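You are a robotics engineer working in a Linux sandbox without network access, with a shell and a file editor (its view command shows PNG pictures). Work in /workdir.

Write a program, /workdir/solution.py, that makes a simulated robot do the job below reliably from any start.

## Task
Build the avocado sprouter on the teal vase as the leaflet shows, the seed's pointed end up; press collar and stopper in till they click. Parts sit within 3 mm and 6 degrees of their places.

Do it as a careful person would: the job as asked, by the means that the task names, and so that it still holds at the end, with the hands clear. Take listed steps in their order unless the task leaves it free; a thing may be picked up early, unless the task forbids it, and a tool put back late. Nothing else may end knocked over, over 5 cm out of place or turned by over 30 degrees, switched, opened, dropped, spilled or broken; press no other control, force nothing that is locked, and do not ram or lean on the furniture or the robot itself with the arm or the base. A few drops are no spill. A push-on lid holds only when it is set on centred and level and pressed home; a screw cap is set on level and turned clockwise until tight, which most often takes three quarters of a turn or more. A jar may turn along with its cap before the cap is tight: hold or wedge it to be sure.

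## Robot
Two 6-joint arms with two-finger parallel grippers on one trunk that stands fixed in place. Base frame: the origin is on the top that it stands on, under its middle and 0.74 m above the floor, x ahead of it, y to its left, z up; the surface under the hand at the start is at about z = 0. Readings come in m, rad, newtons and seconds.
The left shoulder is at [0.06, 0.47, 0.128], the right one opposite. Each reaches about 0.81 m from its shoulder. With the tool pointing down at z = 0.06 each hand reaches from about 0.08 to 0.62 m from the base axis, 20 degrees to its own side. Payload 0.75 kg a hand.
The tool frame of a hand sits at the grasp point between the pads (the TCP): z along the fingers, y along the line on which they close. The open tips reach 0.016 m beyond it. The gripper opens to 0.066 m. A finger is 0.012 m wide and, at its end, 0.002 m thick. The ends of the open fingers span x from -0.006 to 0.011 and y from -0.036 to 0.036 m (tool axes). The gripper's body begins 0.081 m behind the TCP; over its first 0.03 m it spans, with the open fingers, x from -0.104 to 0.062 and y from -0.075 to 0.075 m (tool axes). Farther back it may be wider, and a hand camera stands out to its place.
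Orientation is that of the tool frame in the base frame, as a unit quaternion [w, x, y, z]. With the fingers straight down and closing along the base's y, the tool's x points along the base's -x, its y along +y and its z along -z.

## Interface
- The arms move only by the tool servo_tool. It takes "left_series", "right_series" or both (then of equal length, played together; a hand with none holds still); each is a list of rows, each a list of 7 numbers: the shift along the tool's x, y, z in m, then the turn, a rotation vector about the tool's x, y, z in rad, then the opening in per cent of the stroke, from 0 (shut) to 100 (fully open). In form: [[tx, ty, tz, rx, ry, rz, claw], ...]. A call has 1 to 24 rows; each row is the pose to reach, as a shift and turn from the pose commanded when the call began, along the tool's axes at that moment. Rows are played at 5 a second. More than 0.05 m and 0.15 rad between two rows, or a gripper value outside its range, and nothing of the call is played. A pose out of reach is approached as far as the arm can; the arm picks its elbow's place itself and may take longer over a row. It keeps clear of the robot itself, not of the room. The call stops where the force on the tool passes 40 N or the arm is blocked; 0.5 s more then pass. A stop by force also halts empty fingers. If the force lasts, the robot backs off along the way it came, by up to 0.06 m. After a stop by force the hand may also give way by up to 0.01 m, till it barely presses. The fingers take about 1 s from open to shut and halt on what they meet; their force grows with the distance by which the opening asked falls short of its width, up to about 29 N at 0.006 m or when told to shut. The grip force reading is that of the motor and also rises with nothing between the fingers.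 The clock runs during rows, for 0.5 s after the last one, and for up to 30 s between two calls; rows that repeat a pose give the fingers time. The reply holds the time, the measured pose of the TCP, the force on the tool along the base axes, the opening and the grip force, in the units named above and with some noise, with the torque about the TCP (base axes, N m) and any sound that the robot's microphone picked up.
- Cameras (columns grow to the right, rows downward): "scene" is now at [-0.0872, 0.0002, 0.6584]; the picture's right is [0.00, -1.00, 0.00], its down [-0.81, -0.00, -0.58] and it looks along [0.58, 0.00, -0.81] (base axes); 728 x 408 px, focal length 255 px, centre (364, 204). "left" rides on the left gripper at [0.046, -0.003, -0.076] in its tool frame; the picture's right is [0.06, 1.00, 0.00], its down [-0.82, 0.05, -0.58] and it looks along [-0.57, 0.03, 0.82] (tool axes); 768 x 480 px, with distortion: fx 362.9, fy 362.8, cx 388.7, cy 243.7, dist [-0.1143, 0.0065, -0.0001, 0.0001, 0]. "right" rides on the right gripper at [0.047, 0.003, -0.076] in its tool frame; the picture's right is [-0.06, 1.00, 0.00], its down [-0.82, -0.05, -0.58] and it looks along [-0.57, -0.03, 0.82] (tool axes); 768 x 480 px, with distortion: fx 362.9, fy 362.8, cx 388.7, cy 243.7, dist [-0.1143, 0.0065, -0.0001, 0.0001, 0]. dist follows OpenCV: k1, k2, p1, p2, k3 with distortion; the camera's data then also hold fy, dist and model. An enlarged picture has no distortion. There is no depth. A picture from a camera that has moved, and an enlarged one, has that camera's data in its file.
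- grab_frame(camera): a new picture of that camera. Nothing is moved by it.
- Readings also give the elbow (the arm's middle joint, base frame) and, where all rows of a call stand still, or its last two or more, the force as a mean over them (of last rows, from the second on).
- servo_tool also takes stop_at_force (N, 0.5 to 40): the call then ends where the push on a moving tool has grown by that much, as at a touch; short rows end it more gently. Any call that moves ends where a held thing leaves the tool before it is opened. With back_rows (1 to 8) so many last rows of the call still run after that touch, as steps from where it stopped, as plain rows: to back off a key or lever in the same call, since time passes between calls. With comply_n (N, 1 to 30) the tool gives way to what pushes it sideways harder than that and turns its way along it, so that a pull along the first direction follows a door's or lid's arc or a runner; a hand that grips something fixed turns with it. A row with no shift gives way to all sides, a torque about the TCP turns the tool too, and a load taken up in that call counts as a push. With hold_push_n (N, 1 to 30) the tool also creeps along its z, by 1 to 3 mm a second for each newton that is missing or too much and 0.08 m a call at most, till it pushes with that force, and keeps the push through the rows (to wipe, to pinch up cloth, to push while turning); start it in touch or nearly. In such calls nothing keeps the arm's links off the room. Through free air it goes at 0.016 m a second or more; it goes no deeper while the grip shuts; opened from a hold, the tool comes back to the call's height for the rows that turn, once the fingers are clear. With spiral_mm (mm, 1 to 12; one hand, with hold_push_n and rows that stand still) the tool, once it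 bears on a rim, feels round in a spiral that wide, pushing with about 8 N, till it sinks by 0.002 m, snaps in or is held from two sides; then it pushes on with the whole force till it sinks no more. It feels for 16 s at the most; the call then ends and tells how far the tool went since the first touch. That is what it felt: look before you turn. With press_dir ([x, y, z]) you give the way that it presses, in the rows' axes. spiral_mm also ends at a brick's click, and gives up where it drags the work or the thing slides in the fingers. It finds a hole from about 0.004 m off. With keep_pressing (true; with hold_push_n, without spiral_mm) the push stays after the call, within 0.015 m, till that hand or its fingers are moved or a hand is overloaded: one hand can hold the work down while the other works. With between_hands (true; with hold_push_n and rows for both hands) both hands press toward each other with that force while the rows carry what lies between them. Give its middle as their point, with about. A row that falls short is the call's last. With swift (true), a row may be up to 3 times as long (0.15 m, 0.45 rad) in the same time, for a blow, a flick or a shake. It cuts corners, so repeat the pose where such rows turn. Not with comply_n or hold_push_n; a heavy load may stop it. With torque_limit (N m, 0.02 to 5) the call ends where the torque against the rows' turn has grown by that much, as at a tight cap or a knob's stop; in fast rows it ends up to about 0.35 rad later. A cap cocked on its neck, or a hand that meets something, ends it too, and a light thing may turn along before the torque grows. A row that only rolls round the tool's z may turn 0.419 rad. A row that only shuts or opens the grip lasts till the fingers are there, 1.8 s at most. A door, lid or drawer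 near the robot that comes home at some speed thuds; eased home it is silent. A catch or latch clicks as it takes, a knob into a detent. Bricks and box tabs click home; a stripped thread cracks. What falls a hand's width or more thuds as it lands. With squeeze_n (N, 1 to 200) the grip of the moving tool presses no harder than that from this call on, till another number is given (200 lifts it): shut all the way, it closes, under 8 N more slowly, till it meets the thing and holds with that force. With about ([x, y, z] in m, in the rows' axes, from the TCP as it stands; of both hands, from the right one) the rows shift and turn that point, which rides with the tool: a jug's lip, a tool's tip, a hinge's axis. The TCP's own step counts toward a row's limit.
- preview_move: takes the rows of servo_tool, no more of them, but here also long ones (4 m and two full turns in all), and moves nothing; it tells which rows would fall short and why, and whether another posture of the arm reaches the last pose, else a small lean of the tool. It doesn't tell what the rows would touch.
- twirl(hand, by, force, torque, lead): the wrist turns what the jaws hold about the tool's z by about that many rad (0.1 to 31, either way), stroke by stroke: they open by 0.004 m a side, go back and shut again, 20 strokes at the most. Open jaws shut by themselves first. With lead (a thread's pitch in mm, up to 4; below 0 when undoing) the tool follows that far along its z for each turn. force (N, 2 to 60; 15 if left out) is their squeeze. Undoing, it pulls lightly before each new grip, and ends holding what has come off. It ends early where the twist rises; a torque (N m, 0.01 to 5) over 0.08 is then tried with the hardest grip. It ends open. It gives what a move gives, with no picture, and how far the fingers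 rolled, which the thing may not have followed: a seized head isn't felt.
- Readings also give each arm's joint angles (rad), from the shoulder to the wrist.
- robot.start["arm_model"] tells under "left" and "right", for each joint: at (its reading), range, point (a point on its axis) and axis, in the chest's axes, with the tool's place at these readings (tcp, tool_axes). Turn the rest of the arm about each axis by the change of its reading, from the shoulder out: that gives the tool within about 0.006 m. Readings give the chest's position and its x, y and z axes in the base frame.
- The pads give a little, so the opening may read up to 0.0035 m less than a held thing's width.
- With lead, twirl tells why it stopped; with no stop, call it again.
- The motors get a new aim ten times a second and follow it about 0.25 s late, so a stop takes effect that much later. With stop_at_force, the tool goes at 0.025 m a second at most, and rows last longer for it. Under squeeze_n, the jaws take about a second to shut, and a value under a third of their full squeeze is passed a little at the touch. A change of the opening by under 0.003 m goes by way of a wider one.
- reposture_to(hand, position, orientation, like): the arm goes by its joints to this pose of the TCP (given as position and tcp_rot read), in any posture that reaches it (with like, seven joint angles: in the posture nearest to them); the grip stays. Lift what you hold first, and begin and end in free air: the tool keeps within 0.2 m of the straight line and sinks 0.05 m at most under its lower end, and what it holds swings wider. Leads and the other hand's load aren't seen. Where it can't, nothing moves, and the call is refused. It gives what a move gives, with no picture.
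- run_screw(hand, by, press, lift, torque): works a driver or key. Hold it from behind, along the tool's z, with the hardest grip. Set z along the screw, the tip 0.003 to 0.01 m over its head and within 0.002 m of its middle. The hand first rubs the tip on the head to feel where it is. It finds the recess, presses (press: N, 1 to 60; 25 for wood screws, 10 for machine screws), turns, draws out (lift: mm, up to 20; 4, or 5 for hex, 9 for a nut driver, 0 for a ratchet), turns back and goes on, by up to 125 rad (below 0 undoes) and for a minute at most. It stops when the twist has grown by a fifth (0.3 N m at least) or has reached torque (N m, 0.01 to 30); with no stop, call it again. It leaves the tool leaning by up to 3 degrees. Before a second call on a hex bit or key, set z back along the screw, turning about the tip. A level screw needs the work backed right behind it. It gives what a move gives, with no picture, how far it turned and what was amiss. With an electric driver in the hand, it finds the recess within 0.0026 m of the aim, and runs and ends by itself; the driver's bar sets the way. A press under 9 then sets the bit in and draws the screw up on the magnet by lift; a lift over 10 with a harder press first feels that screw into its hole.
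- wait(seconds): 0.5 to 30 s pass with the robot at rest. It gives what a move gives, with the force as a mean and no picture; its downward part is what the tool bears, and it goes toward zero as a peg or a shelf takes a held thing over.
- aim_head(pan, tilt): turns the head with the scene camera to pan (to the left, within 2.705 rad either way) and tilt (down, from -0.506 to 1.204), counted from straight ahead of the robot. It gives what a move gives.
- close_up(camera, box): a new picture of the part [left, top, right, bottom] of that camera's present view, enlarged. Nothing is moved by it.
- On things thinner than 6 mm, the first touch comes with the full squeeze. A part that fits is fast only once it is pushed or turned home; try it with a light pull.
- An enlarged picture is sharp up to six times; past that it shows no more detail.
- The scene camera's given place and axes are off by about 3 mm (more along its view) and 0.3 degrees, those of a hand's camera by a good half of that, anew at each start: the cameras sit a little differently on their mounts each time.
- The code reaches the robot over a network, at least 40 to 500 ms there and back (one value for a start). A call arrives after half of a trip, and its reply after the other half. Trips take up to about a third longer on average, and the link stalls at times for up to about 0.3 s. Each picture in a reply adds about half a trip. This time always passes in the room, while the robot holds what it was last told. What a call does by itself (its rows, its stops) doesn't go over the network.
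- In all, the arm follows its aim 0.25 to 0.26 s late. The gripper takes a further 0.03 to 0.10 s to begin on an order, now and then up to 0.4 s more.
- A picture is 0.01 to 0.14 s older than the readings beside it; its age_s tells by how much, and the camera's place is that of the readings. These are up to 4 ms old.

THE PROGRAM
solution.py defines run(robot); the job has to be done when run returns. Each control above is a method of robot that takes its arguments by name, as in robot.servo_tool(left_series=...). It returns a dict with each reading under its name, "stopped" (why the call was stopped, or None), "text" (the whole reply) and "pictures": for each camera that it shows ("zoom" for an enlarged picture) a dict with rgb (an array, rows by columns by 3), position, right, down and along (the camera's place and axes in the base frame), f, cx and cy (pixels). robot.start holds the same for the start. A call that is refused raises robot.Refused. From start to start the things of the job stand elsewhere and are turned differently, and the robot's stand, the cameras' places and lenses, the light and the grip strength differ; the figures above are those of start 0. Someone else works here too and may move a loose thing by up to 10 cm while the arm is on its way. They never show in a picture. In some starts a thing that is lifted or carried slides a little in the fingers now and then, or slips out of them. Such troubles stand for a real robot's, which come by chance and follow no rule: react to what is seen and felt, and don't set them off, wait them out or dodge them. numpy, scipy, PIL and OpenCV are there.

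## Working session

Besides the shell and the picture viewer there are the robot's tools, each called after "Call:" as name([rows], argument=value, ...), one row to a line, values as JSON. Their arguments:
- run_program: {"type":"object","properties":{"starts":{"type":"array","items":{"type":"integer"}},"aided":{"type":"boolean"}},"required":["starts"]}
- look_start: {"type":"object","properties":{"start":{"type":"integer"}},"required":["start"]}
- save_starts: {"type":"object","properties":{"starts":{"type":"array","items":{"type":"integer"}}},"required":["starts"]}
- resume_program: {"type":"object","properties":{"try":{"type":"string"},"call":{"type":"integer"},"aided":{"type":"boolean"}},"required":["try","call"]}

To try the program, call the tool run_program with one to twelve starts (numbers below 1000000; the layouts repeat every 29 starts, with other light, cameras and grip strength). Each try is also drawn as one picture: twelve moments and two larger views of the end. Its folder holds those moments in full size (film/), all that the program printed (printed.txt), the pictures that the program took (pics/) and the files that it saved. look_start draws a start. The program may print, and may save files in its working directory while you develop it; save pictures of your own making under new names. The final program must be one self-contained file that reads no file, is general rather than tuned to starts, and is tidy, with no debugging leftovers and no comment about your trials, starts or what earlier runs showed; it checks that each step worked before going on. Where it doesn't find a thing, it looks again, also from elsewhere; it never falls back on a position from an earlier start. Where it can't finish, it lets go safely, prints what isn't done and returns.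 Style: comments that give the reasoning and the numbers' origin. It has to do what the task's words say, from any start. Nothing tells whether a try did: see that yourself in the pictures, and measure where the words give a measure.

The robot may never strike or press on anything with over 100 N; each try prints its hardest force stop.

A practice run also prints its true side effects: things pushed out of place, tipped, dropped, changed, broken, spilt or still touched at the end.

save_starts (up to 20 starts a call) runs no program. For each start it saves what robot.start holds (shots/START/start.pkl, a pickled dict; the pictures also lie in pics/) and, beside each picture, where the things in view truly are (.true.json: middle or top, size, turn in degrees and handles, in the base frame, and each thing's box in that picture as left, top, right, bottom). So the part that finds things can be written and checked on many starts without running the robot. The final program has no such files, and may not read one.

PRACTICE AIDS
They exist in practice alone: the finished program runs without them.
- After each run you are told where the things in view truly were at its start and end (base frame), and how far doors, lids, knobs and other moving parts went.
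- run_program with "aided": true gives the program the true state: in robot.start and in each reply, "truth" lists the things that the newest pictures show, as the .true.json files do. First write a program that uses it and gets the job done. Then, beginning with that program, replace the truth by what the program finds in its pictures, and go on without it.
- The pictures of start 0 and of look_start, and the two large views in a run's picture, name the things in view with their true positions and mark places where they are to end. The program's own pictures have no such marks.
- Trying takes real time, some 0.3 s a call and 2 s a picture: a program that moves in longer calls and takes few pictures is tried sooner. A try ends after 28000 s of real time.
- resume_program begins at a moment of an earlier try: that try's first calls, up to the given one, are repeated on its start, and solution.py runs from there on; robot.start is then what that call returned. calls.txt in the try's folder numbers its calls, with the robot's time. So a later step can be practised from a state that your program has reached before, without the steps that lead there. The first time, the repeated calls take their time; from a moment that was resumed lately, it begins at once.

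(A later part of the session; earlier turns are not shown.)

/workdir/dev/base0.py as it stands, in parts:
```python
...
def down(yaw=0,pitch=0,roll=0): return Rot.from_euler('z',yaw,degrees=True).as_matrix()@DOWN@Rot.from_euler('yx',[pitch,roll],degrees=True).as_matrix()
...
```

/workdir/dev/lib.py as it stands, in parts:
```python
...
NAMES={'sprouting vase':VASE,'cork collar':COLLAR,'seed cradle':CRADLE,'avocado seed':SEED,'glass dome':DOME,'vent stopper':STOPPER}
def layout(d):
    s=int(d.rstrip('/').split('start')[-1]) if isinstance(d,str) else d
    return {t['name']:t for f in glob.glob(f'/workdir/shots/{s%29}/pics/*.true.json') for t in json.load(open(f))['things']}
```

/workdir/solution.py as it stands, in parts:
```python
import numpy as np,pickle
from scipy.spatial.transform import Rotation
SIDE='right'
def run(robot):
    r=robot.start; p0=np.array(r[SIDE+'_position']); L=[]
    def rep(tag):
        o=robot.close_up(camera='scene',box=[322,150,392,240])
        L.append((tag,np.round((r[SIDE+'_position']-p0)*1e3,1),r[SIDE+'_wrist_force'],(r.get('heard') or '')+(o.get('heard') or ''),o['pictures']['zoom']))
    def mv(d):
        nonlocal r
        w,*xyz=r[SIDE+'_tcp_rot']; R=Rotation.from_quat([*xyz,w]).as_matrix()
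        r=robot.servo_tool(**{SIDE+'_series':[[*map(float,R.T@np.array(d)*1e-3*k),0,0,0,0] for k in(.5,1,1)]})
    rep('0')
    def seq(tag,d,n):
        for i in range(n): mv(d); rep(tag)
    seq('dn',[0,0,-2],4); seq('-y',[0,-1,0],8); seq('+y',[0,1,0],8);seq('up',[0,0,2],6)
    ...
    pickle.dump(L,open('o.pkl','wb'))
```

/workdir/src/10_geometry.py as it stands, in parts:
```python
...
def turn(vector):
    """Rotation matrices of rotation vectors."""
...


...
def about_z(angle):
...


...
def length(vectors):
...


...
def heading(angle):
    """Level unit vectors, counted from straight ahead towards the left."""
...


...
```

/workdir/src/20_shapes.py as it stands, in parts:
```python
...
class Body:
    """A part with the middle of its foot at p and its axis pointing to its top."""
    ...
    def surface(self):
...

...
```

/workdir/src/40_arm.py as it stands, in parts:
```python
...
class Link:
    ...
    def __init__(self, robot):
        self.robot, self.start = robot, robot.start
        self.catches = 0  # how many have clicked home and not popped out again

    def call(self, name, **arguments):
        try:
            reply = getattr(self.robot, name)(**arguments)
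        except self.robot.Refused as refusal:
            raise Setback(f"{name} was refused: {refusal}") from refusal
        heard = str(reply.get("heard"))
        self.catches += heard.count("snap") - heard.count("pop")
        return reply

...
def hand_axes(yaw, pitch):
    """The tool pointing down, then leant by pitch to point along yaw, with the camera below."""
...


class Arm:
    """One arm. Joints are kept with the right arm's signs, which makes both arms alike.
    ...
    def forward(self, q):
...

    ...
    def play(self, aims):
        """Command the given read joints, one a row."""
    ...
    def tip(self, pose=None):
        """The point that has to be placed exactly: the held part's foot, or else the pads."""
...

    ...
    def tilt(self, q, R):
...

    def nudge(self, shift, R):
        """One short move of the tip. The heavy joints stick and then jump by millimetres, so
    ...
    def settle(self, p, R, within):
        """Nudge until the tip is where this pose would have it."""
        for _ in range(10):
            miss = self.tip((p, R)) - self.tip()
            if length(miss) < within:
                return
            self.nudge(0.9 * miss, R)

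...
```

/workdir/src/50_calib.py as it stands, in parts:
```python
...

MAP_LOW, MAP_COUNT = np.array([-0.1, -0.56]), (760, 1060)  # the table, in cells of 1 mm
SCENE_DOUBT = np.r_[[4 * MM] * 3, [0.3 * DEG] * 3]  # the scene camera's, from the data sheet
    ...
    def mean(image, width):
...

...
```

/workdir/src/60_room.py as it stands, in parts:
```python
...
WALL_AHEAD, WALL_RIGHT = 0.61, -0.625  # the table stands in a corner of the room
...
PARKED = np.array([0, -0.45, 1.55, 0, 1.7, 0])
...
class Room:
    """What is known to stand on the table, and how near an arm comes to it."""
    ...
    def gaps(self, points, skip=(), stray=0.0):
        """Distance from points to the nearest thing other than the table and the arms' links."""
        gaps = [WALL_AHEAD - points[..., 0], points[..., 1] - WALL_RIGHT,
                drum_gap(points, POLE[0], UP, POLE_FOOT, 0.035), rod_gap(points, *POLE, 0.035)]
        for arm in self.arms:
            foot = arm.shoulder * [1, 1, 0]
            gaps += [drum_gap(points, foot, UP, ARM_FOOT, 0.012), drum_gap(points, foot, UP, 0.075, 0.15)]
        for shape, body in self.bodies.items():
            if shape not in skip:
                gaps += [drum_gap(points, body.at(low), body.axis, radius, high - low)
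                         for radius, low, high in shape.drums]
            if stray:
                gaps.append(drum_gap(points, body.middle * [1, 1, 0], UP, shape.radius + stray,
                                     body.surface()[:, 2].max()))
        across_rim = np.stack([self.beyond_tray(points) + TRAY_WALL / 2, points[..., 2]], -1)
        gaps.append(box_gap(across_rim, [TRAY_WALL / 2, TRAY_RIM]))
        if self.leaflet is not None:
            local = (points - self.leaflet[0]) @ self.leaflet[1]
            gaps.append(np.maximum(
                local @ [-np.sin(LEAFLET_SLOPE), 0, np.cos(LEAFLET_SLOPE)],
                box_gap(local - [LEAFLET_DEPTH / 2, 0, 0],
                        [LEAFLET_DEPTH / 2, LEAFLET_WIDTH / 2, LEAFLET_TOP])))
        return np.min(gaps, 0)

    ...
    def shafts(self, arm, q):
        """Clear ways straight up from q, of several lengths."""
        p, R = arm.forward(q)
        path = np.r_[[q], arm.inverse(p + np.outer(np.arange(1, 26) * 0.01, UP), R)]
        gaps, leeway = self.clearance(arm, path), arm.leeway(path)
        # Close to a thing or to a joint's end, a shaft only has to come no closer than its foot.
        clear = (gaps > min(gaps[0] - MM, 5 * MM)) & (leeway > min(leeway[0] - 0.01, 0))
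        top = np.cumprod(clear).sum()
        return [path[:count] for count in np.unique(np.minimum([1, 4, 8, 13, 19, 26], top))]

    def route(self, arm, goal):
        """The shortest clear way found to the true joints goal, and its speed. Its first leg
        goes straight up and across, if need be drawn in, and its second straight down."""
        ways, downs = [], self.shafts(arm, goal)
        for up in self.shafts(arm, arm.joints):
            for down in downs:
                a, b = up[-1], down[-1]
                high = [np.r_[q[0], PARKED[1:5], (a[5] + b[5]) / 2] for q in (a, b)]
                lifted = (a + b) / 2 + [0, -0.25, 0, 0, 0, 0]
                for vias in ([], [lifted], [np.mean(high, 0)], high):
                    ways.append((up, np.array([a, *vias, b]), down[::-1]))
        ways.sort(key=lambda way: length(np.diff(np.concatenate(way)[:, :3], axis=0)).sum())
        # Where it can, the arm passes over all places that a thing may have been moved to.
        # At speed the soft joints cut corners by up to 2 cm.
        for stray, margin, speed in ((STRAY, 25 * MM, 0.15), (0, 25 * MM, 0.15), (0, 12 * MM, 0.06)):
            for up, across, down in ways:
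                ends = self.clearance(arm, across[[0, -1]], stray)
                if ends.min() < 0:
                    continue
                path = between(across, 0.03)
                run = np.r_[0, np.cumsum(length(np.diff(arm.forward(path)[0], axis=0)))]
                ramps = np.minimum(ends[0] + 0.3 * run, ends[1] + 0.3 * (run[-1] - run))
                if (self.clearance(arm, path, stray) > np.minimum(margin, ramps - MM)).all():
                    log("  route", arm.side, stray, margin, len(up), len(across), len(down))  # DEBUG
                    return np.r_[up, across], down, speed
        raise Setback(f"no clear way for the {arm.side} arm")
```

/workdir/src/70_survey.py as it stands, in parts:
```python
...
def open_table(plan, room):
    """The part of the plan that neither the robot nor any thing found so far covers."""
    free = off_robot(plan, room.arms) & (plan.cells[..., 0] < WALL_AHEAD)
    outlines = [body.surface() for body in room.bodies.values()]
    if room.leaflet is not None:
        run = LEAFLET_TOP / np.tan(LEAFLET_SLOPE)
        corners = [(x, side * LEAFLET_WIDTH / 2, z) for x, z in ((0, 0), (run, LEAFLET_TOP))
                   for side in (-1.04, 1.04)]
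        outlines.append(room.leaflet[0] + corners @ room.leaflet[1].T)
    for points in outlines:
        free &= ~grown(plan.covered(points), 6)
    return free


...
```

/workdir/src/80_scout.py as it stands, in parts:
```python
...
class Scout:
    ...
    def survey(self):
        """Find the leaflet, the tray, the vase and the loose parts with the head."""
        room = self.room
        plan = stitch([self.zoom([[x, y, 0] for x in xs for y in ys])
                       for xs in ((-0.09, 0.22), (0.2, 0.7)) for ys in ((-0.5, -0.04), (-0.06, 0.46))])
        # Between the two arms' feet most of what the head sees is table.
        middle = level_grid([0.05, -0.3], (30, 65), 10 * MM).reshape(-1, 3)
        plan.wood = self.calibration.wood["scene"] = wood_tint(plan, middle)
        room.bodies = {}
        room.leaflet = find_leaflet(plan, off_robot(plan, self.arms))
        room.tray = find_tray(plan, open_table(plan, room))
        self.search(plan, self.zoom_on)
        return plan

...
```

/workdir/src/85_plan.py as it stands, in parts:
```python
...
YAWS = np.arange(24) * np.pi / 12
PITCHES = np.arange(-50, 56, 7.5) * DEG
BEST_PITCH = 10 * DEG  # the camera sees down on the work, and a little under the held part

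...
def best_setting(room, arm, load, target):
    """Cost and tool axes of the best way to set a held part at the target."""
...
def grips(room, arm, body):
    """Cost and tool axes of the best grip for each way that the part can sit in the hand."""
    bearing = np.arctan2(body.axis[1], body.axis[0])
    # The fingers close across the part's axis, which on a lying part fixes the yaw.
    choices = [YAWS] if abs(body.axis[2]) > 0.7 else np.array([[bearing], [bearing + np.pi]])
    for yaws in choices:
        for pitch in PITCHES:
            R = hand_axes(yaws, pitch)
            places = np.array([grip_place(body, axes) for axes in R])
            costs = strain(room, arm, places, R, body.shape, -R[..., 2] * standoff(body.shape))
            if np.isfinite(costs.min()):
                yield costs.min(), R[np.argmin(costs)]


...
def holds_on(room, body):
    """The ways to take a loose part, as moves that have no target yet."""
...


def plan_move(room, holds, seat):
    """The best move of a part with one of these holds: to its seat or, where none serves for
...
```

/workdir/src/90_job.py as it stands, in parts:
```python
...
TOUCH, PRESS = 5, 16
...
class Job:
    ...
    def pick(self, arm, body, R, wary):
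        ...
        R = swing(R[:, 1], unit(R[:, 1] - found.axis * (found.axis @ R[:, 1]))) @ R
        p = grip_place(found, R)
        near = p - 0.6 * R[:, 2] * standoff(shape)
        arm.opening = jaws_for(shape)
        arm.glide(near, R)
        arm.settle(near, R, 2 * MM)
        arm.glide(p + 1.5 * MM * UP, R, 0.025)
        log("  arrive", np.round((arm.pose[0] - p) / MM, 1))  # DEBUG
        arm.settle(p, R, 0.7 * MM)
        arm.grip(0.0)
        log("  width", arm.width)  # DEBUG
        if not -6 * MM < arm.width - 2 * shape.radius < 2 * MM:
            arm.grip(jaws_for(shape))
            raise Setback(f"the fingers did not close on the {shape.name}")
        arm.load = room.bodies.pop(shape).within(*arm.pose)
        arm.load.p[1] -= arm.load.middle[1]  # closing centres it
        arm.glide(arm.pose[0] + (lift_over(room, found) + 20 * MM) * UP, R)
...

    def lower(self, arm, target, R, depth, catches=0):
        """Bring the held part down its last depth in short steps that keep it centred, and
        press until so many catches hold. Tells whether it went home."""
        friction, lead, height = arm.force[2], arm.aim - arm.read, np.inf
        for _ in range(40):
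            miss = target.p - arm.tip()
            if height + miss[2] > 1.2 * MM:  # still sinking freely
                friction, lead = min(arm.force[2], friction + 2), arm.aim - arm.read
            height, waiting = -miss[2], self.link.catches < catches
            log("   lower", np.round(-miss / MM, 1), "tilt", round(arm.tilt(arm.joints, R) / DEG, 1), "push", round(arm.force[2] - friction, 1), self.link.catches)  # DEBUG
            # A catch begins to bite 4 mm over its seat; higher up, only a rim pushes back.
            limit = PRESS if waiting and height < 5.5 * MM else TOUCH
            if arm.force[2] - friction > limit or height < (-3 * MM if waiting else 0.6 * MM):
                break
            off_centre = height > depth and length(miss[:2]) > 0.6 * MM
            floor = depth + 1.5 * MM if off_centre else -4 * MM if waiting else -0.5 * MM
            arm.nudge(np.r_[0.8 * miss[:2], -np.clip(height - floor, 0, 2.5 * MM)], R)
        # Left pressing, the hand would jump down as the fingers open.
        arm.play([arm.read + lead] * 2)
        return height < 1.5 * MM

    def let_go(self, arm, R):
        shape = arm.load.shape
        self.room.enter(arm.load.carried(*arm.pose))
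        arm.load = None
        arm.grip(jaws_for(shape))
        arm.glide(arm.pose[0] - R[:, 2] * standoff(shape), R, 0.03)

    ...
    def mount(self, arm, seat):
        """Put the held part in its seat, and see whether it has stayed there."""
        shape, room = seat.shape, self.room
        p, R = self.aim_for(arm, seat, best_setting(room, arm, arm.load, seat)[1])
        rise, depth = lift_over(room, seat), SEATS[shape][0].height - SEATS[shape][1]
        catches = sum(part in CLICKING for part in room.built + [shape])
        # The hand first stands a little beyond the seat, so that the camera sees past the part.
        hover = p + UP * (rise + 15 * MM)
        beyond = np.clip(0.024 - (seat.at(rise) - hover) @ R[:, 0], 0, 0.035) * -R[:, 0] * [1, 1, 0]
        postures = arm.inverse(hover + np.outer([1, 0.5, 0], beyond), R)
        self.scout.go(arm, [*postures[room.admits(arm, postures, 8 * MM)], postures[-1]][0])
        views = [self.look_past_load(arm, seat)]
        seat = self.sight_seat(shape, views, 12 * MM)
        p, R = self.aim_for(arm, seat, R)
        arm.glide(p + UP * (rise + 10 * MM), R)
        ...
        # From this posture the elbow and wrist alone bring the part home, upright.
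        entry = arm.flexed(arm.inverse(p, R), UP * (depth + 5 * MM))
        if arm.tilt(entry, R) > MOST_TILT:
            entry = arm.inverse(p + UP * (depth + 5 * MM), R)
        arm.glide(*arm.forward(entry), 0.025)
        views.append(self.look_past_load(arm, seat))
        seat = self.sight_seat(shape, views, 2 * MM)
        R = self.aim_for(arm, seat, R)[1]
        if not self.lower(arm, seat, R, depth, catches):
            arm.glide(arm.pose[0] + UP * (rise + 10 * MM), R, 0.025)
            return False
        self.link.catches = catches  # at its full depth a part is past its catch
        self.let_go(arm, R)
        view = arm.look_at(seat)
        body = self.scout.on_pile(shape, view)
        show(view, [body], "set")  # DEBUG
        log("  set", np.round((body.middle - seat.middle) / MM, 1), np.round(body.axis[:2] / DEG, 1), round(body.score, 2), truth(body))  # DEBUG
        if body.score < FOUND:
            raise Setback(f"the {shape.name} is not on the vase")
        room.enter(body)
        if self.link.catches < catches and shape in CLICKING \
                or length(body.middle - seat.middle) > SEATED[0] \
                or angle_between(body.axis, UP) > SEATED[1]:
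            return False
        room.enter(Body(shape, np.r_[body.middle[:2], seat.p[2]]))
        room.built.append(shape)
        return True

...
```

```bash
cd /workdir && cat > dev/ed.py <<'E'
def sub(f,a,b):
    f='/workdir/src/'+f; s=open(f).read(); assert s.count(a)==1,(f,a,s.count(a)); open(f,'w').write(s.replace(a,b))
def cut(f,a,b,new):
    f='/workdir/src/'+f; s=open(f).read(); i=s.index(a); j=len(s) if b is None else s.index(b,i); open(f,'w').write(s[:i]+new+s[j:])
E
python3 - <<'E'
exec(open('dev/ed.py').read())
f='40_arm.py'
sub(f,'''        self.catches = 0  # how many have clicked home and not popped out again
''','''        self.latched = True  # false from when a click is due, or a catch pops, until it clicks
        self.pops = 0
''')
sub(f,'''        heard = str(reply.get("heard"))
        self.catches += heard.count("snap") - heard.count("pop")
''','''        heard = reply.get("heard")
        self.latched = {"snap": True, "pop": False}.get(heard, self.latched)
        self.pops += heard == "pop"
''')
f='90_job.py'
cut(f,'    def lower(self','    def let_go','''    def lower(self, arm, target, R, depth):
        """Bring the held part down its last depth in short steps that keep it centred, and
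        press if a click is due. Gives the height over the target at which it has stopped."""
        link, pops = self.link, self.link.pops
        friction, lead, height = arm.force[2], arm.aim - arm.read, np.inf
        due = not link.latched
        for step in range(40):
            miss = target.p - arm.tip()
            if height + miss[2] > MM:  # still sinking freely
                friction, lead = min(arm.force[2], friction + 2), arm.aim - arm.read
            height = -miss[2]
            log("   lower", np.round(-miss / MM, 1), "tilt", round(arm.tilt(arm.joints, R) / DEG, 1), "push", round(arm.force[2] - max(friction, 2), 1), link.latched)  # DEBUG
            # A catch begins to bite 4 mm over its seat; higher up, only a rim pushes back.
            limit = PRESS if due and height < 5.5 * MM else TOUCH
            if arm.force[2] > max(friction, 2) + limit or link.pops > pops \\
                    or (link.latched or height < -3 * MM if due else height < 0.8 * MM):
                break
            off_centre = height > depth and length(miss[:2]) > (0.6 + 0.06 * step) * MM
            floor = depth + 2 * MM if off_centre else -4 * MM if due else -0.3 * MM
            stride = 2.5 * MM if height > 4 * MM else 1.5 * MM
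            arm.nudge(np.r_[0.7 * miss[:2], -np.clip(height - floor, 0, stride)], R)
        # Left pressing, the hand would jump down as the fingers open.
        if arm.force[2] > friction + 1.5:
            arm.play([arm.read + lead] * 2)
        return height

    def press_home(self, arm, seat, R, depth):
        """Tells whether the held part went to its full depth."""
        link = self.link
        link.latched &= seat.shape not in CLICKING
        for _ in range(4):
            pops = link.pops
            if self.lower(arm, seat, R, depth) > 2 * MM:
                return False
            if link.latched and link.pops == pops:
                break
            # A catch gives when it is pressed askew, and takes again once it is relieved.
            for _ in range(8):
                miss = seat.at(2.5 * MM) - arm.tip()
                if miss[2] > MM:
                    arm.nudge(0.7 * miss, R)
        return True

''')
sub(f,'''        catches = sum(part in CLICKING for part in room.built + [shape])
''','')
sub(f,'if not self.lower(arm, seat, R, depth, catches):','if not self.press_home(arm, seat, R, depth):')
sub(f,'''        self.link.catches = catches  # at its full depth a part is past its catch
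''','')
sub(f,'if self.link.catches < catches and shape in CLICKING','if shape in CLICKING and not self.link.latched')
sub(f,'due = not link.latched','due = not link.latched and np.isfinite(depth)')
sub(f,'arm.settle(p, R, 0.7 * MM)','arm.settle(p, R, 0.8 * MM)')
sub('40_arm.py','''        for _ in range(10):
            miss = self.tip((p, R)) - self.tip()
            if length(miss) < within:
                return
            self.nudge(0.9 * miss, R)''','''        for step in range(10):
            miss = self.tip((p, R)) - self.tip()
            # Every move lands some 0.6 mm off by chance, so the demand eases as they add up.
            if length(miss) < within + 0.08 * MM * step:
                return
            self.nudge(0.75 * miss, R)''')
f='60_room.py'
sub(f,'body.surface()[:, 2].max()))','body.surface()[:, 2].max() - 15 * MM))')
sub(f,'[1, 4, 8, 13, 19, 26]','[1, 3, 6, 10, 14, 19, 26]')
sub(f,'''                lifted = (a + b) / 2 + [0, -0.25, 0, 0, 0, 0]
                for vias in ([], [lifted], [np.mean(high, 0)], high):
                    ways.append((up, np.array([a, *vias, b]), down[::-1]))
        ways.sort(key=lambda way: length(np.diff(np.concatenate(way)[:, :3], axis=0)).sum())
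''','''                arches = [[(a + b) / 2 - [0, lift, 0, 0, 0, 0]] for lift in (0, 0.1, 0.25)]
                for vias in (*arches, [np.mean(high, 0)], high):
                    ways.append((up, np.array([a, *vias, b]), down[::-1]))

        def effort(way):
            """The way's length; a load is best carried low, from where a fall does least harm."""
            p = arm.forward(np.r_[way[0][:1], way[1], way[2][-1:]])[0]
            return length(np.diff(p, axis=0)) @ (1 + bool(arm.load) * 10 * (p[1:, 2] + p[:-1, 2]))

        ways.sort(key=effort)
''')
sub('50_calib.py','np.array([-0.1, -0.56]), (760, 1060)','np.array([-0.1, -0.64]), (760, 1180)')
sub('70_survey.py','(plan.cells[..., 0] < WALL_AHEAD)','(plan.cells[..., 0] < WALL_AHEAD) \\\n        & (plan.cells[..., 1] > WALL_RIGHT)')
sub('80_scout.py','for ys in ((-0.5, -0.04), (-0.06, 0.46))])','for ys in ((-0.64, -0.28), (-0.3, 0.12), (0.1, 0.54))])')
f='85_plan.py'
cut(f,'    bearing = np.arctan2(body.axis[1]','            places = np.array','''    bearing = np.arctan2(body.axis[1], body.axis[0])
    # The fingers close across the part's axis, and the hand may stand anywhere round that.
    yaws, spins = [0.0], about_z(YAWS)
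    if abs(body.axis[2]) < 0.7:
        yaws, spins = [bearing, bearing + np.pi], turn(np.outer(ROLLS, body.axis))
    for yaw in yaws:
        for pitch in PITCHES:
            R = spins @ hand_axes(yaw, pitch)
''')
sub(f,'BEST_PITCH =','ROLLS = np.arange(-45, 46, 15) * DEG\nBEST_PITCH =')
E
./mk.sh; cat > dev/pl.py <<'E'
exec(open('/workdir/dev/lib.py').read())
def log(*a,**k): pass
class Rb: pass
rb=Rb(); rb.start=pickle.load(open('shots/3/start.pkl','rb'))
for s in map(int,sys.argv[1:]) if sys.argv[1:] else range(29):
    arms=[Arm(rb,'left'),Arm(rb,'right')]
    for a in arms: a.read=PARKED.copy()
    room=Room(arms); L=layout(s); t0=time.time()
    for n,sh in NAMES.items():
        t=L[n]; ax=UP if t['tilt']<45 else -UP if t['tilt']>135 else heading(np.random.rand()*6.28)
        room.bodies[sh]=Body(sh,np.array(t['centre'])-ax*sh.height/2,ax)
    t=L['sprouter leaflet']; R=about_z((t['yaw']+90)*DEG); room.leaflet=(np.array(t['centre'])*[1,1,0]-R[:,0]*.1,R)
    out=[]
    for sh in PARTS:
        for k in range(4):
            seat=room.seat(sh)
            try: m=plan_move(room,holds_on(room,room.bodies[sh]),seat)
            except Setback as e: out.append(sh.name+' FAIL'); break
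            out.append(f"{sh.name[:3]}{'' if m.target is seat else '>tbl' if m.target.axis[2] else '>side'} {m.arm.side[0]} {m.cost:.1f} p{np.arcsin(m.R[2,0])/-DEG:.0f}")
            tg=m.target
            if not tg.axis[2]:
                ax=best_setting(room,m.arm,m.load,tg)[1]@m.load.axis; tg=Body(sh,tg.middle-ax*sh.height/2,ax)
            room.bodies[sh]=tg
            if m.target is seat: break
        room.bodies[sh]=seat
    print(s,' | '.join(out),f'{time.time()-t0:.0f}s')
E
python3 dev/pl.py
```

```text
0 col l 0.9 p10 | cra r 1.2 p25 | see r 1.5 p25 | dom r 1.3 p33 | sto r 3.1 p-41 5s
1 col l 1.1 p25 | cra r 1.9 p33 | see l 0.9 p10 | dom r 1.6 p40 | sto r 2.1 p40 5s
2 col r 1.1 p18 | cra l 0.8 p10 | see r 1.0 p18 | dom r 1.0 p25 | sto l 1.2 p25 4s
3 col r 1.2 p18 | cra l 0.9 p18 | see r 1.6 p25 | dom l 0.3 p18 | sto l 1.0 p18 4s
4 col r 2.1 p40 | cra l 2.0 p40 | see l 0.9 p18 | dom r 2.1 p47 | sto r 2.7 p48 4s
5 col r 1.3 p18 | cra l 0.9 p18 | see r 1.4 p25 | dom l 0.3 p18 | sto l 1.1 p25 4s
6 col r 1.1 p18 | cra l 0.9 p18 | see r 1.1 p18 | dom l 0.3 p10 | sto r 2.3 p-42 4s
7 col r 1.1 p18 | cra l 1.0 p18 | see l 0.8 p18 | dom r 1.0 p25 | sto l 1.2 p25 4s
8 col r 1.4 p25 | cra r 1.5 p25 | see r 1.5 p25 | dom r 1.2 p33 | sto l 1.1 p25 4s
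9 col l 1.4 p25 | cra r 1.4 p25 | see l 0.9 p10 | dom l 0.4 p18 | sto l 1.7 p33 4s
10 col l 0.9 p10 | cra r 0.8 p10 | see r 0.8 p10 | dom r 0.6 p10 | sto r 1.1 p18 4s
11 col l 0.9 p10 | cra r 1.0 p18 | see r 1.0 p18 | dom l 0.6 p25 | sto r 1.5 p25 4s
12 col l 0.9 p18 | cra l 0.8 p10 | see r 1.2 p18 | dom l 0.4 p18 | sto l 1.6 p33 4s
13 col r 1.8 p33 | cra l 0.8 p10 | see r 1.7 p33 | dom r 1.7 p40 | sto r 2.4 p40 4s
14 col r 1.2 p25 | cra l 0.8 p18 | see r 1.6 p25 | dom l 0.4 p18 | sto l 1.5 p33 4s
15 col r 1.6 p25 | cra l 0.8 p18 | see l 0.9 p18 | dom l 0.7 p25 | sto r 2.0 p33 4s
16 col r 1.0 p10 | cra r 0.8 p10 | see r 0.9 p10 | dom r 1.0 p18 | sto r 1.4 p18 5s
17 col l 1.1 p25 | cra r 1.5 p25 | see l 1.0 p18 | dom r 1.1 p33 | sto r 2.0 p33 5s
18 col l 1.3 p25 | cra r 2.3 p40 | see l 0.9 p18 | dom r 2.2 p47 | sto l 1.1 p25 6s
19 col r 1.0 p18 | cra r 1.0 p10 | see r 1.0 p18 | dom l 0.3 p10 | sto>side r 14.3 p-42 | sto r 6.2 p24 20s
20 col l 0.9 p10 | cra r 0.8 p10 | see l 0.8 p18 | dom r 0.7 p18 | sto r 1.1 p18 4s
21 col r 1.2 p18 | cra l 0.9 p18 | see r 0.9 p18 | dom r 0.7 p25 | sto r 1.7 p25 4s
22 col r 1.1 p18 | cra l 0.8 p18 | see r 1.2 p25 | dom r 1.0 p25 | sto r 1.8 p33 4s
23 col r 2.0 p33 | cra l 0.9 p3 | see l 1.0 p25 | dom r 1.6 p40 | sto l 1.0 p18 4s
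24 col r 1.5 p25 | cra l 1.3 p33 | see l 0.8 p18 | dom l 0.5 p25 | sto l 2.0 p40 3s
25 col l 0.9 p10 | cra l 0.8 p18 | see r 2.2 p40 | dom l 1.9 p48 | sto l 1.1 p25 3s
26 col r 1.8 p33 | cra l 0.8 p10 | see l 0.8 p18 | dom l 0.3 p10 | sto l 2.1 p40 4s
27 col r 1.3 p18 | cra r 1.4 p25 | see r 1.2 p25 | dom l 0.3 p10 | sto r 1.6 p33 4s
28 col l 0.9 p10 | cra l 0.9 p18 | see l 0.8 p10 | dom l 1.1 p40 | sto l 1.9 p40 4s
```

```bash
cd /workdir && ls && wc -l src/*.py dev/*.py && cat mk.sh && ls runs | tail -20
```

```text
__pycache__
dev
lay.py
mk.sh
mont.py
pics
runs
shots
solution.py
src
start0
   145 src/10_geometry.py
   125 src/20_shapes.py
    48 src/22_sections.py
   119 src/30_fit.py
   339 src/40_arm.py
   230 src/50_calib.py
   200 src/60_room.py
   130 src/70_survey.py
   195 src/80_scout.py
   127 src/85_plan.py
   270 src/90_job.py
    27 dev/base0.py
    27 dev/dyn0.py
    10 dev/dyn1.py
    22 dev/e1.py
    34 dev/e2.py
    13 dev/e3.py
    51 dev/e4.py
    12 dev/e5.py
    29 dev/e6.py
    14 dev/e7.py
    22 dev/e8.py
    18 dev/e9.py
     4 dev/ed.py
     7 dev/f1.py
    26 dev/f2.py
    26 dev/f3.py
    35 dev/fit0.py
    12 dev/g1.py
    13 dev/g2.py
    52 dev/g3.py
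    17 dev/kin0.py
    22 dev/lib.py
    92 dev/loc0.py
    14 dev/n1.py
    10 dev/n2.py
    12 dev/n3.py
    17 dev/p1.py
    23 dev/p2.py
    26 dev/pl.py
    18 dev/r1.py
    12 dev/t1.py
    14 dev/t2.py
    15 dev/t3.py
    27 dev/t4.py
     9 dev/t5.py
    36 dev/tail.py
  2746 total
#!/bin/sh
cd /workdir; cat src/*.py dev/tail.py > solution.py; python3 -m py_compile solution.py
009_start33
009_start34
009_start35
009_start36
009_start37
009_start38
010_start31
011_start37
012_start31
013_start31
014_start31
014_start37
015_start32
016_start37
016_start39
017_start37
018_start39
019_start39
020_start39
021_start39
```

```bash
cd /workdir && cat src/00* src/10* src/20* src/22* 2>/dev/null
```

```text
from collections import namedtuple

import cv2
import numpy as np
from scipy.spatial.transform import Rotation

MM = 0.001
DEG = np.pi / 180
UP = np.array([0.0, 0.0, 1.0])
LEVEL = np.eye(3)[:2]


class Setback(Exception):
    """A step did not work; the job looks at the table afresh and tries again."""


# ------------------------------------------------------------------ geometry

def turn(vector):
    """Rotation matrices of rotation vectors."""
    vector = np.asarray(vector, float)
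    return Rotation.from_rotvec(vector.reshape(-1, 3)).as_matrix().reshape(vector.shape + (3,))


def turn_vector(matrix):
    return Rotation.from_matrix(matrix).as_rotvec()


def about_y(angle):
    return turn(np.multiply.outer(angle, [0.0, 1.0, 0.0]))


def about_z(angle):
    return turn(np.multiply.outer(angle, UP))


def apply(matrices, vectors):
    return np.einsum("...ij,...j->...i", matrices, vectors)


def length(vectors):
    return np.linalg.norm(vectors, axis=-1)


def unit(vectors):
    return vectors / np.maximum(length(vectors), 1e-12)[..., None]


def angle_between(a, b):
    return np.arctan2(length(np.cross(a, b)), a @ b)


def swing(a, b):
    """The smallest rotation that takes direction a to direction b."""
    axis = np.cross(a, b)
    if length(axis) < 1e-9:
        axis = np.cross(a, np.eye(3)[np.argmin(np.abs(a))])
    return turn(unit(axis) * angle_between(a, b))


def heading(angle):
    """Level unit vectors, counted from straight ahead towards the left."""
    return np.stack([np.cos(angle), np.sin(angle), 0 * angle], -1)


def on_plane(origin, rays, z=0.0):
    """Where rays meet the level plane at height z."""
    return origin + rays * ((z - origin[..., 2]) / np.minimum(rays[..., 2], -1e-3))[..., None]


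def level_grid(low, count, step, z=0.0):
    """Points of a level grid; rows run along x and columns along y."""
    x, y = np.meshgrid(low[0] + step * np.arange(count[0]),
                       low[1] + step * np.arange(count[1]), indexing="ij")
    return np.stack([x, y, np.full_like(x, z)], -1)


# ------------------------------------------------------------------ pictures

def sample(image, pixels):
    """Interpolated values at a 2-D array of (column, row) places; zero outside."""
    return cv2.remap(image, pixels.astype(np.float32), None, cv2.INTER_LINEAR)


def blur(image, sigma):
    return cv2.GaussianBlur(image, (0, 0), sigma)


def disc(radius):
    return cv2.getStructuringElement(cv2.MORPH_ELLIPSE, (2 * int(radius) + 1,) * 2)


def grown(mask, radius):
    return cv2.dilate(np.uint8(mask), disc(radius)) > 0


class View:
    """A picture with its camera; p and R are replaced by the calibrated pose."""

    def __init__(self, picture):
        self.rgb = picture["rgb"]
        self.log = np.log(self.rgb.astype(np.float32) + 12)  # the offset tames grain in the dark
        self.p = np.array(picture["position"], float)
        axes = np.array([picture[key] for key in ("right", "down", "along")]).T
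        self.R = Rotation.from_matrix(axes).as_matrix()
        self.focal = np.array([picture["f"], picture.get("fy", picture["f"])])
        self.centre = np.array([picture["cx"], picture["cy"]]) - 0.5
        self.radial = np.array(picture.get("dist", np.zeros(5)))[[0, 1, 4]]
        self.size = np.array(self.rgb.shape[1::-1])
        # 1 where the picture can be used: off its border and not behind the fingers.
        self.open = np.zeros(self.rgb.shape[:2], np.float32)
        self.open[3:-3, 3:-3] = 1

    def _stretch(self, xy):
        # The lens polynomial folds back far outside the picture, hence the cap.
        r2 = np.minimum((xy * xy).sum(-1, keepdims=True), 3.0)
        return 1 + r2 * (self.radial[0] + r2 * (self.radial[1] + r2 * self.radial[2]))

    def project(self, points, pose=None):
        p, R = pose or (self.p, self.R)
        local = (points - p) @ R
        xy = local[..., :2] / np.maximum(local[..., 2:], 1e-3)
        if self.radial.any():
            xy = xy * self._stretch(xy)
        return xy * self.focal + self.centre

    def rays(self, pixels):
        seen = (np.asarray(pixels, float) - self.centre) / self.focal
        xy = seen
        for _ in range(12):
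            xy = seen / self._stretch(xy)
        return unit(np.concatenate([xy, np.ones_like(xy[..., :1])], -1)) @ self.R.T

    def scale(self, point):
        """Pixels per metre at a point."""
        return self.focal[0] / max((point - self.p) @ self.R[:, 2], 0.02)

    def shows(self, points):
        return sample(self.open, self.project(np.reshape(points, (1, -1, 3))))[0] > 0.99

    def covered(self, points):
        """The pixels inside the outline of a cloud of points."""
        pixels = np.clip(self.project(np.reshape(points, (-1, 3))), -5000, 5000)
        mask = np.zeros(self.open.shape, np.uint8)
        return cv2.fillConvexPoly(mask, cv2.convexHull(np.int32(pixels.round())), 1) > 0


# ------------------------------------------------------------------ the parts

class Shape:
    """A turned part. Its half section is a closed run of strokes of (radius, height) in mm,
    from the foot up the outside; a stroke is smooth, and strokes meet in visible creases."""

    def __init__(self, name, strokes, faint=(), glass=False):
        self.name, self.glass = name, glass
        strokes = [np.array(stroke, float).reshape(-1, 2) * MM for stroke in strokes]
        self.section = np.concatenate(strokes)
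        self.radius, self.height = self.section.max(0)
        # Stacked drums (radius, low, high) that hold the part, for keeping clear of it.
        outside = self.section[:np.argmax(self.section[:, 1]) + 1]
        levels = np.linspace(0, self.height, 2 + int(self.height / 0.025))
        self.drums = [(np.interp(np.linspace(low, high, 9), *outside.T[::-1]).max(), low, high)
                      for low, high in zip(levels, levels[1:])]
        ends = [stroke[:1] for stroke in strokes[1:] + strokes[:1]]
        self.flanks = [self._flank(np.concatenate(pair)) for pair in zip(strokes, ends)]
        # Inner walls have an outline only in glass.
        self.flanks = [flank for flank in self.flanks if glass or flank[1][:, 0].max() > 0]
        self.creases = [stroke[0] for i, stroke in enumerate(strokes)
                        if stroke[0, 0] > 0 and i not in faint]

    def _flank(self, corners):
        """Points and outward normals along one stroke."""
        sides = np.diff(corners, axis=0)
        run = np.r_[0, np.cumsum(length(sides))]
        count = max(1, int(run[-1] / (self.radius / 14)))
        at = (np.arange(count) + 0.5) * run[-1] / count
        normals = unit(sides[:, ::-1] * [1, -1])
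        middles = (run[1:] + run[:-1]) / 2
        return (np.stack([np.interp(at, run, c) for c in corners.T], -1),
                unit(np.stack([np.interp(at, middles, c) for c in normals.T], -1)))

    def edges(self, eye):
        """Points on the creases and the outline seen from eye, and the way across each edge."""
        ring = heading(np.linspace(0, 2 * np.pi, 72, endpoint=False))
        reach, bearing = np.hypot(*eye[:2]) + 1e-9, np.arctan2(eye[1], eye[0])
        points, across = [], []
        for radius, height in self.creases:
            points.append(ring * radius + UP * height)
            across.append(unit(np.cross(np.cross(UP, ring), eye - points[-1])))
        for place, normal in self.flanks:
            # The outline is where the surface turns away from the eye. It is sought round
            # the axis where it runs lengthwise, and along the section where it runs round.
            level = (normal * place).sum(1) - normal[:, 1] * eye[2]
            cosine = level / (reach * normal[:, 0] + 1e-12)
            rows = np.flatnonzero(np.abs(cosine) < 1)
            found = [(place[rows], normal[rows], heading(bearing + side * np.arccos(cosine[rows])))
                     for side in (-1, 1)]
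            facing = np.outer(normal[:, 0], ring @ eye) - level[:, None]
            rows, columns = np.nonzero(facing[1:] * facing[:-1] < 0)
            share = facing[rows, columns] / (facing[rows, columns] - facing[rows + 1, columns])
            found.append((place[rows] + share[:, None] * (place[rows + 1] - place[rows]),
                          unit(normal[rows] + normal[rows + 1]), ring[columns]))
            for at, out, way in found:
                points.append(way * at[:, :1] + UP * at[:, 1:])
                across.append(way * out[:, :1] + UP * out[:, 1:])
        return np.concatenate(points), np.concatenate(across)

    def hides(self, points, eye):
        """Whether the wall lies between each point and the eye (ray against cone, side by side)."""
        if self.glass:
            return np.zeros(len(points), bool)
        way = unit(eye - points)
        r0, z0 = self.section.T
        dr, dz = (np.roll(self.section, -1, 0) - self.section).T
        dz = np.where(np.abs(dz) < 1e-6, 1e-6, dz)
        start, growth = r0 + (points[:, 2:] - z0) * dr / dz, way[:, 2:] * dr / dz
        a = (way[:, :2] ** 2).sum(1, keepdims=True) - growth ** 2
        b = (way[:, :2] * points[:, :2]).sum(1, keepdims=True) - start * growth
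        c = (points[:, :2] ** 2).sum(1, keepdims=True) - start ** 2
        square = b * b - a * c
        hidden = np.zeros(len(points), bool)
        for side in (-1, 1):
            far = (-b + side * np.sqrt(np.abs(square))) / (a + 1e-12)
            share = (points[:, 2:] + far * way[:, 2:] - z0) / dz
            # Grazing hits are the outline itself, not something in front of it.
            steep = square > (0.2 * (r0 + share * dr)) ** 2 * (1 + (dr / dz) ** 2)
            hidden |= (steep & (far > 0.3 * MM) & (share >= 0) & (share <= 1)).any(1)
        return hidden


class Body:
    """A part with the middle of its foot at p and its axis pointing to its top."""

    def __init__(self, shape, p, axis=UP, score=0.0):
        self.shape, self.p, self.axis = shape, np.array(p, float), unit(np.array(axis, float))
        self.score = float(score)  # the share of its edges that the pictures confirmed

    def at(self, height):
        return self.p + self.axis * height

    @property
    def middle(self):
        return self.at(self.shape.height / 2)

    def carried(self, p, R):
        """The body, given in the frame (p, R), in the frame outside."""
        return Body(self.shape, p + R @ self.p, R @ self.axis, self.score)

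    def within(self, p, R):
        """The body in the frame (p, R)."""
        return self.carried(-R.T @ p, R.T)

    def surface(self):
        ring = heading(np.arange(24) * np.pi / 12) @ swing(UP, self.axis).T
        section = self.shape.section[:, None]
        return (self.p + section[..., :1] * ring + section[..., 1:] * self.axis).reshape(-1, 3)

    def hides(self, points, eye):
        R = swing(UP, self.axis)
        return self.shape.hides((points - self.p) @ R, (eye - self.p) @ R)

    def edges(self, view, others=()):
        """The edges that this view can show."""
        R = swing(UP, self.axis)
        points, across = self.shape.edges((view.p - self.p) @ R)
        points, across = self.p + points @ R.T, across @ R.T
        keep = view.shows(points)
        for body in (self, *others):
            keep[keep] = ~body.hides(points[keep], view.p)
        return points[keep], across[keep]


# The kit's half sections, measured in calibrated pictures from several sides.
VASE = Shape("vase", [(0, 0), [(38, 0), (44, 10), (47.2, 22), (47.5, 38), (45.5, 56), (40.9, 76),
                               (33.5, 94), (30.1, 103.5)],
                      (29.5, 112), (24.9, 110.3), (24.9, 100), (0, 100)], faint=(1, 4))
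COLLAR = Shape("collar", [(20.6, 0), (22.4, 0), (24.3, 2), (24.3, 8.3), (28.9, 8.3), (28.8, 22),
                          (21.6, 22), (20.6, 21.2)], faint=(3, 6))
CRADLE = Shape("cradle", [(4, 0), (17.6, 0), (19.8, 2), (19.8, 8.8), (23.6, 8.8), (23.6, 17.9),
                          (22.8, 19), (19.6, 19), (13, 6), (4, 6)], faint=(2, 3))
SEED = Shape("seed", [(0, 0), [(7.5, 0), (11.8, 2.5), (14.9, 7), (16.5, 13), (17, 19), (16.1, 26),
                               (13.8, 33), (9.8, 39), (5, 43), (2, 44.1)], (0, 44.4)], faint=(1,))
DOME = Shape("dome", [(24.4, 0), [(27.5, 0), (27.5, 51), (26.9, 55), (24.1, 63), (17.8, 70)],
                      (11.1, 75), (11.1, 83), (8.1, 83),
                      [(8.1, 73.3), (15.6, 68), (21.4, 62), (23.7, 54), (24.3, 50)]],
             faint=(2,), glass=True)
STOPPER = Shape("stopper", [(0, 0), (5.8, 0), (7.4, 2), (7.4, 9.1), (13, 9.1), (13, 21.1), (11, 23),
                            (0, 23)], faint=(2, 3))
PARTS = (COLLAR, CRADLE, SEED, DOME, STOPPER)  # in the leaflet's order
CLICKING = (COLLAR, STOPPER)
# What centres each part, and how high its foot then stands over that thing's foot.
SEATS = {COLLAR: (VASE, 103.5 * MM), CRADLE: (COLLAR, 13.2 * MM), SEED: (CRADLE, 6 * MM),
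         DOME: (CRADLE, 8.8 * MM), STOPPER: (DOME, 73.9 * MM)}
# How far down each part the fingertips reach: 2 mm short of the rim that it sinks into,
# and on the dome to the straight wall just above its centre of mass.
TIP_HEIGHTS = {COLLAR: 11 * MM, CRADLE: 10.8 * MM, SEED: 15.2 * MM, DOME: 39 * MM,
               STOPPER: 11.3 * MM}


class Pile:
    """The vase with some parts in their seats, as one shape."""
    name, radius, height = VASE.name, VASE.radius, VASE.height

    def __init__(self, parts):
        self.members = {VASE: Body(VASE, np.zeros(3))}
        for shape in parts:
            support, height = SEATS[shape]
            self.members[shape] = Body(shape, self.members[support].at(height))
        self.section = np.concatenate([shape.section + body.p[1:]
                                       for shape, body in self.members.items()])

    def edges(self, eye):
        found = [(body.p, *shape.edges(eye - body.p)) for shape, body in self.members.items()]
        return (np.concatenate([p + points for p, points, _ in found]),
                np.concatenate([across for _, _, across in found]))

    def hides(self, points, eye):
        return np.any([body.hides(points, eye) for body in self.members.values()], 0)
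```

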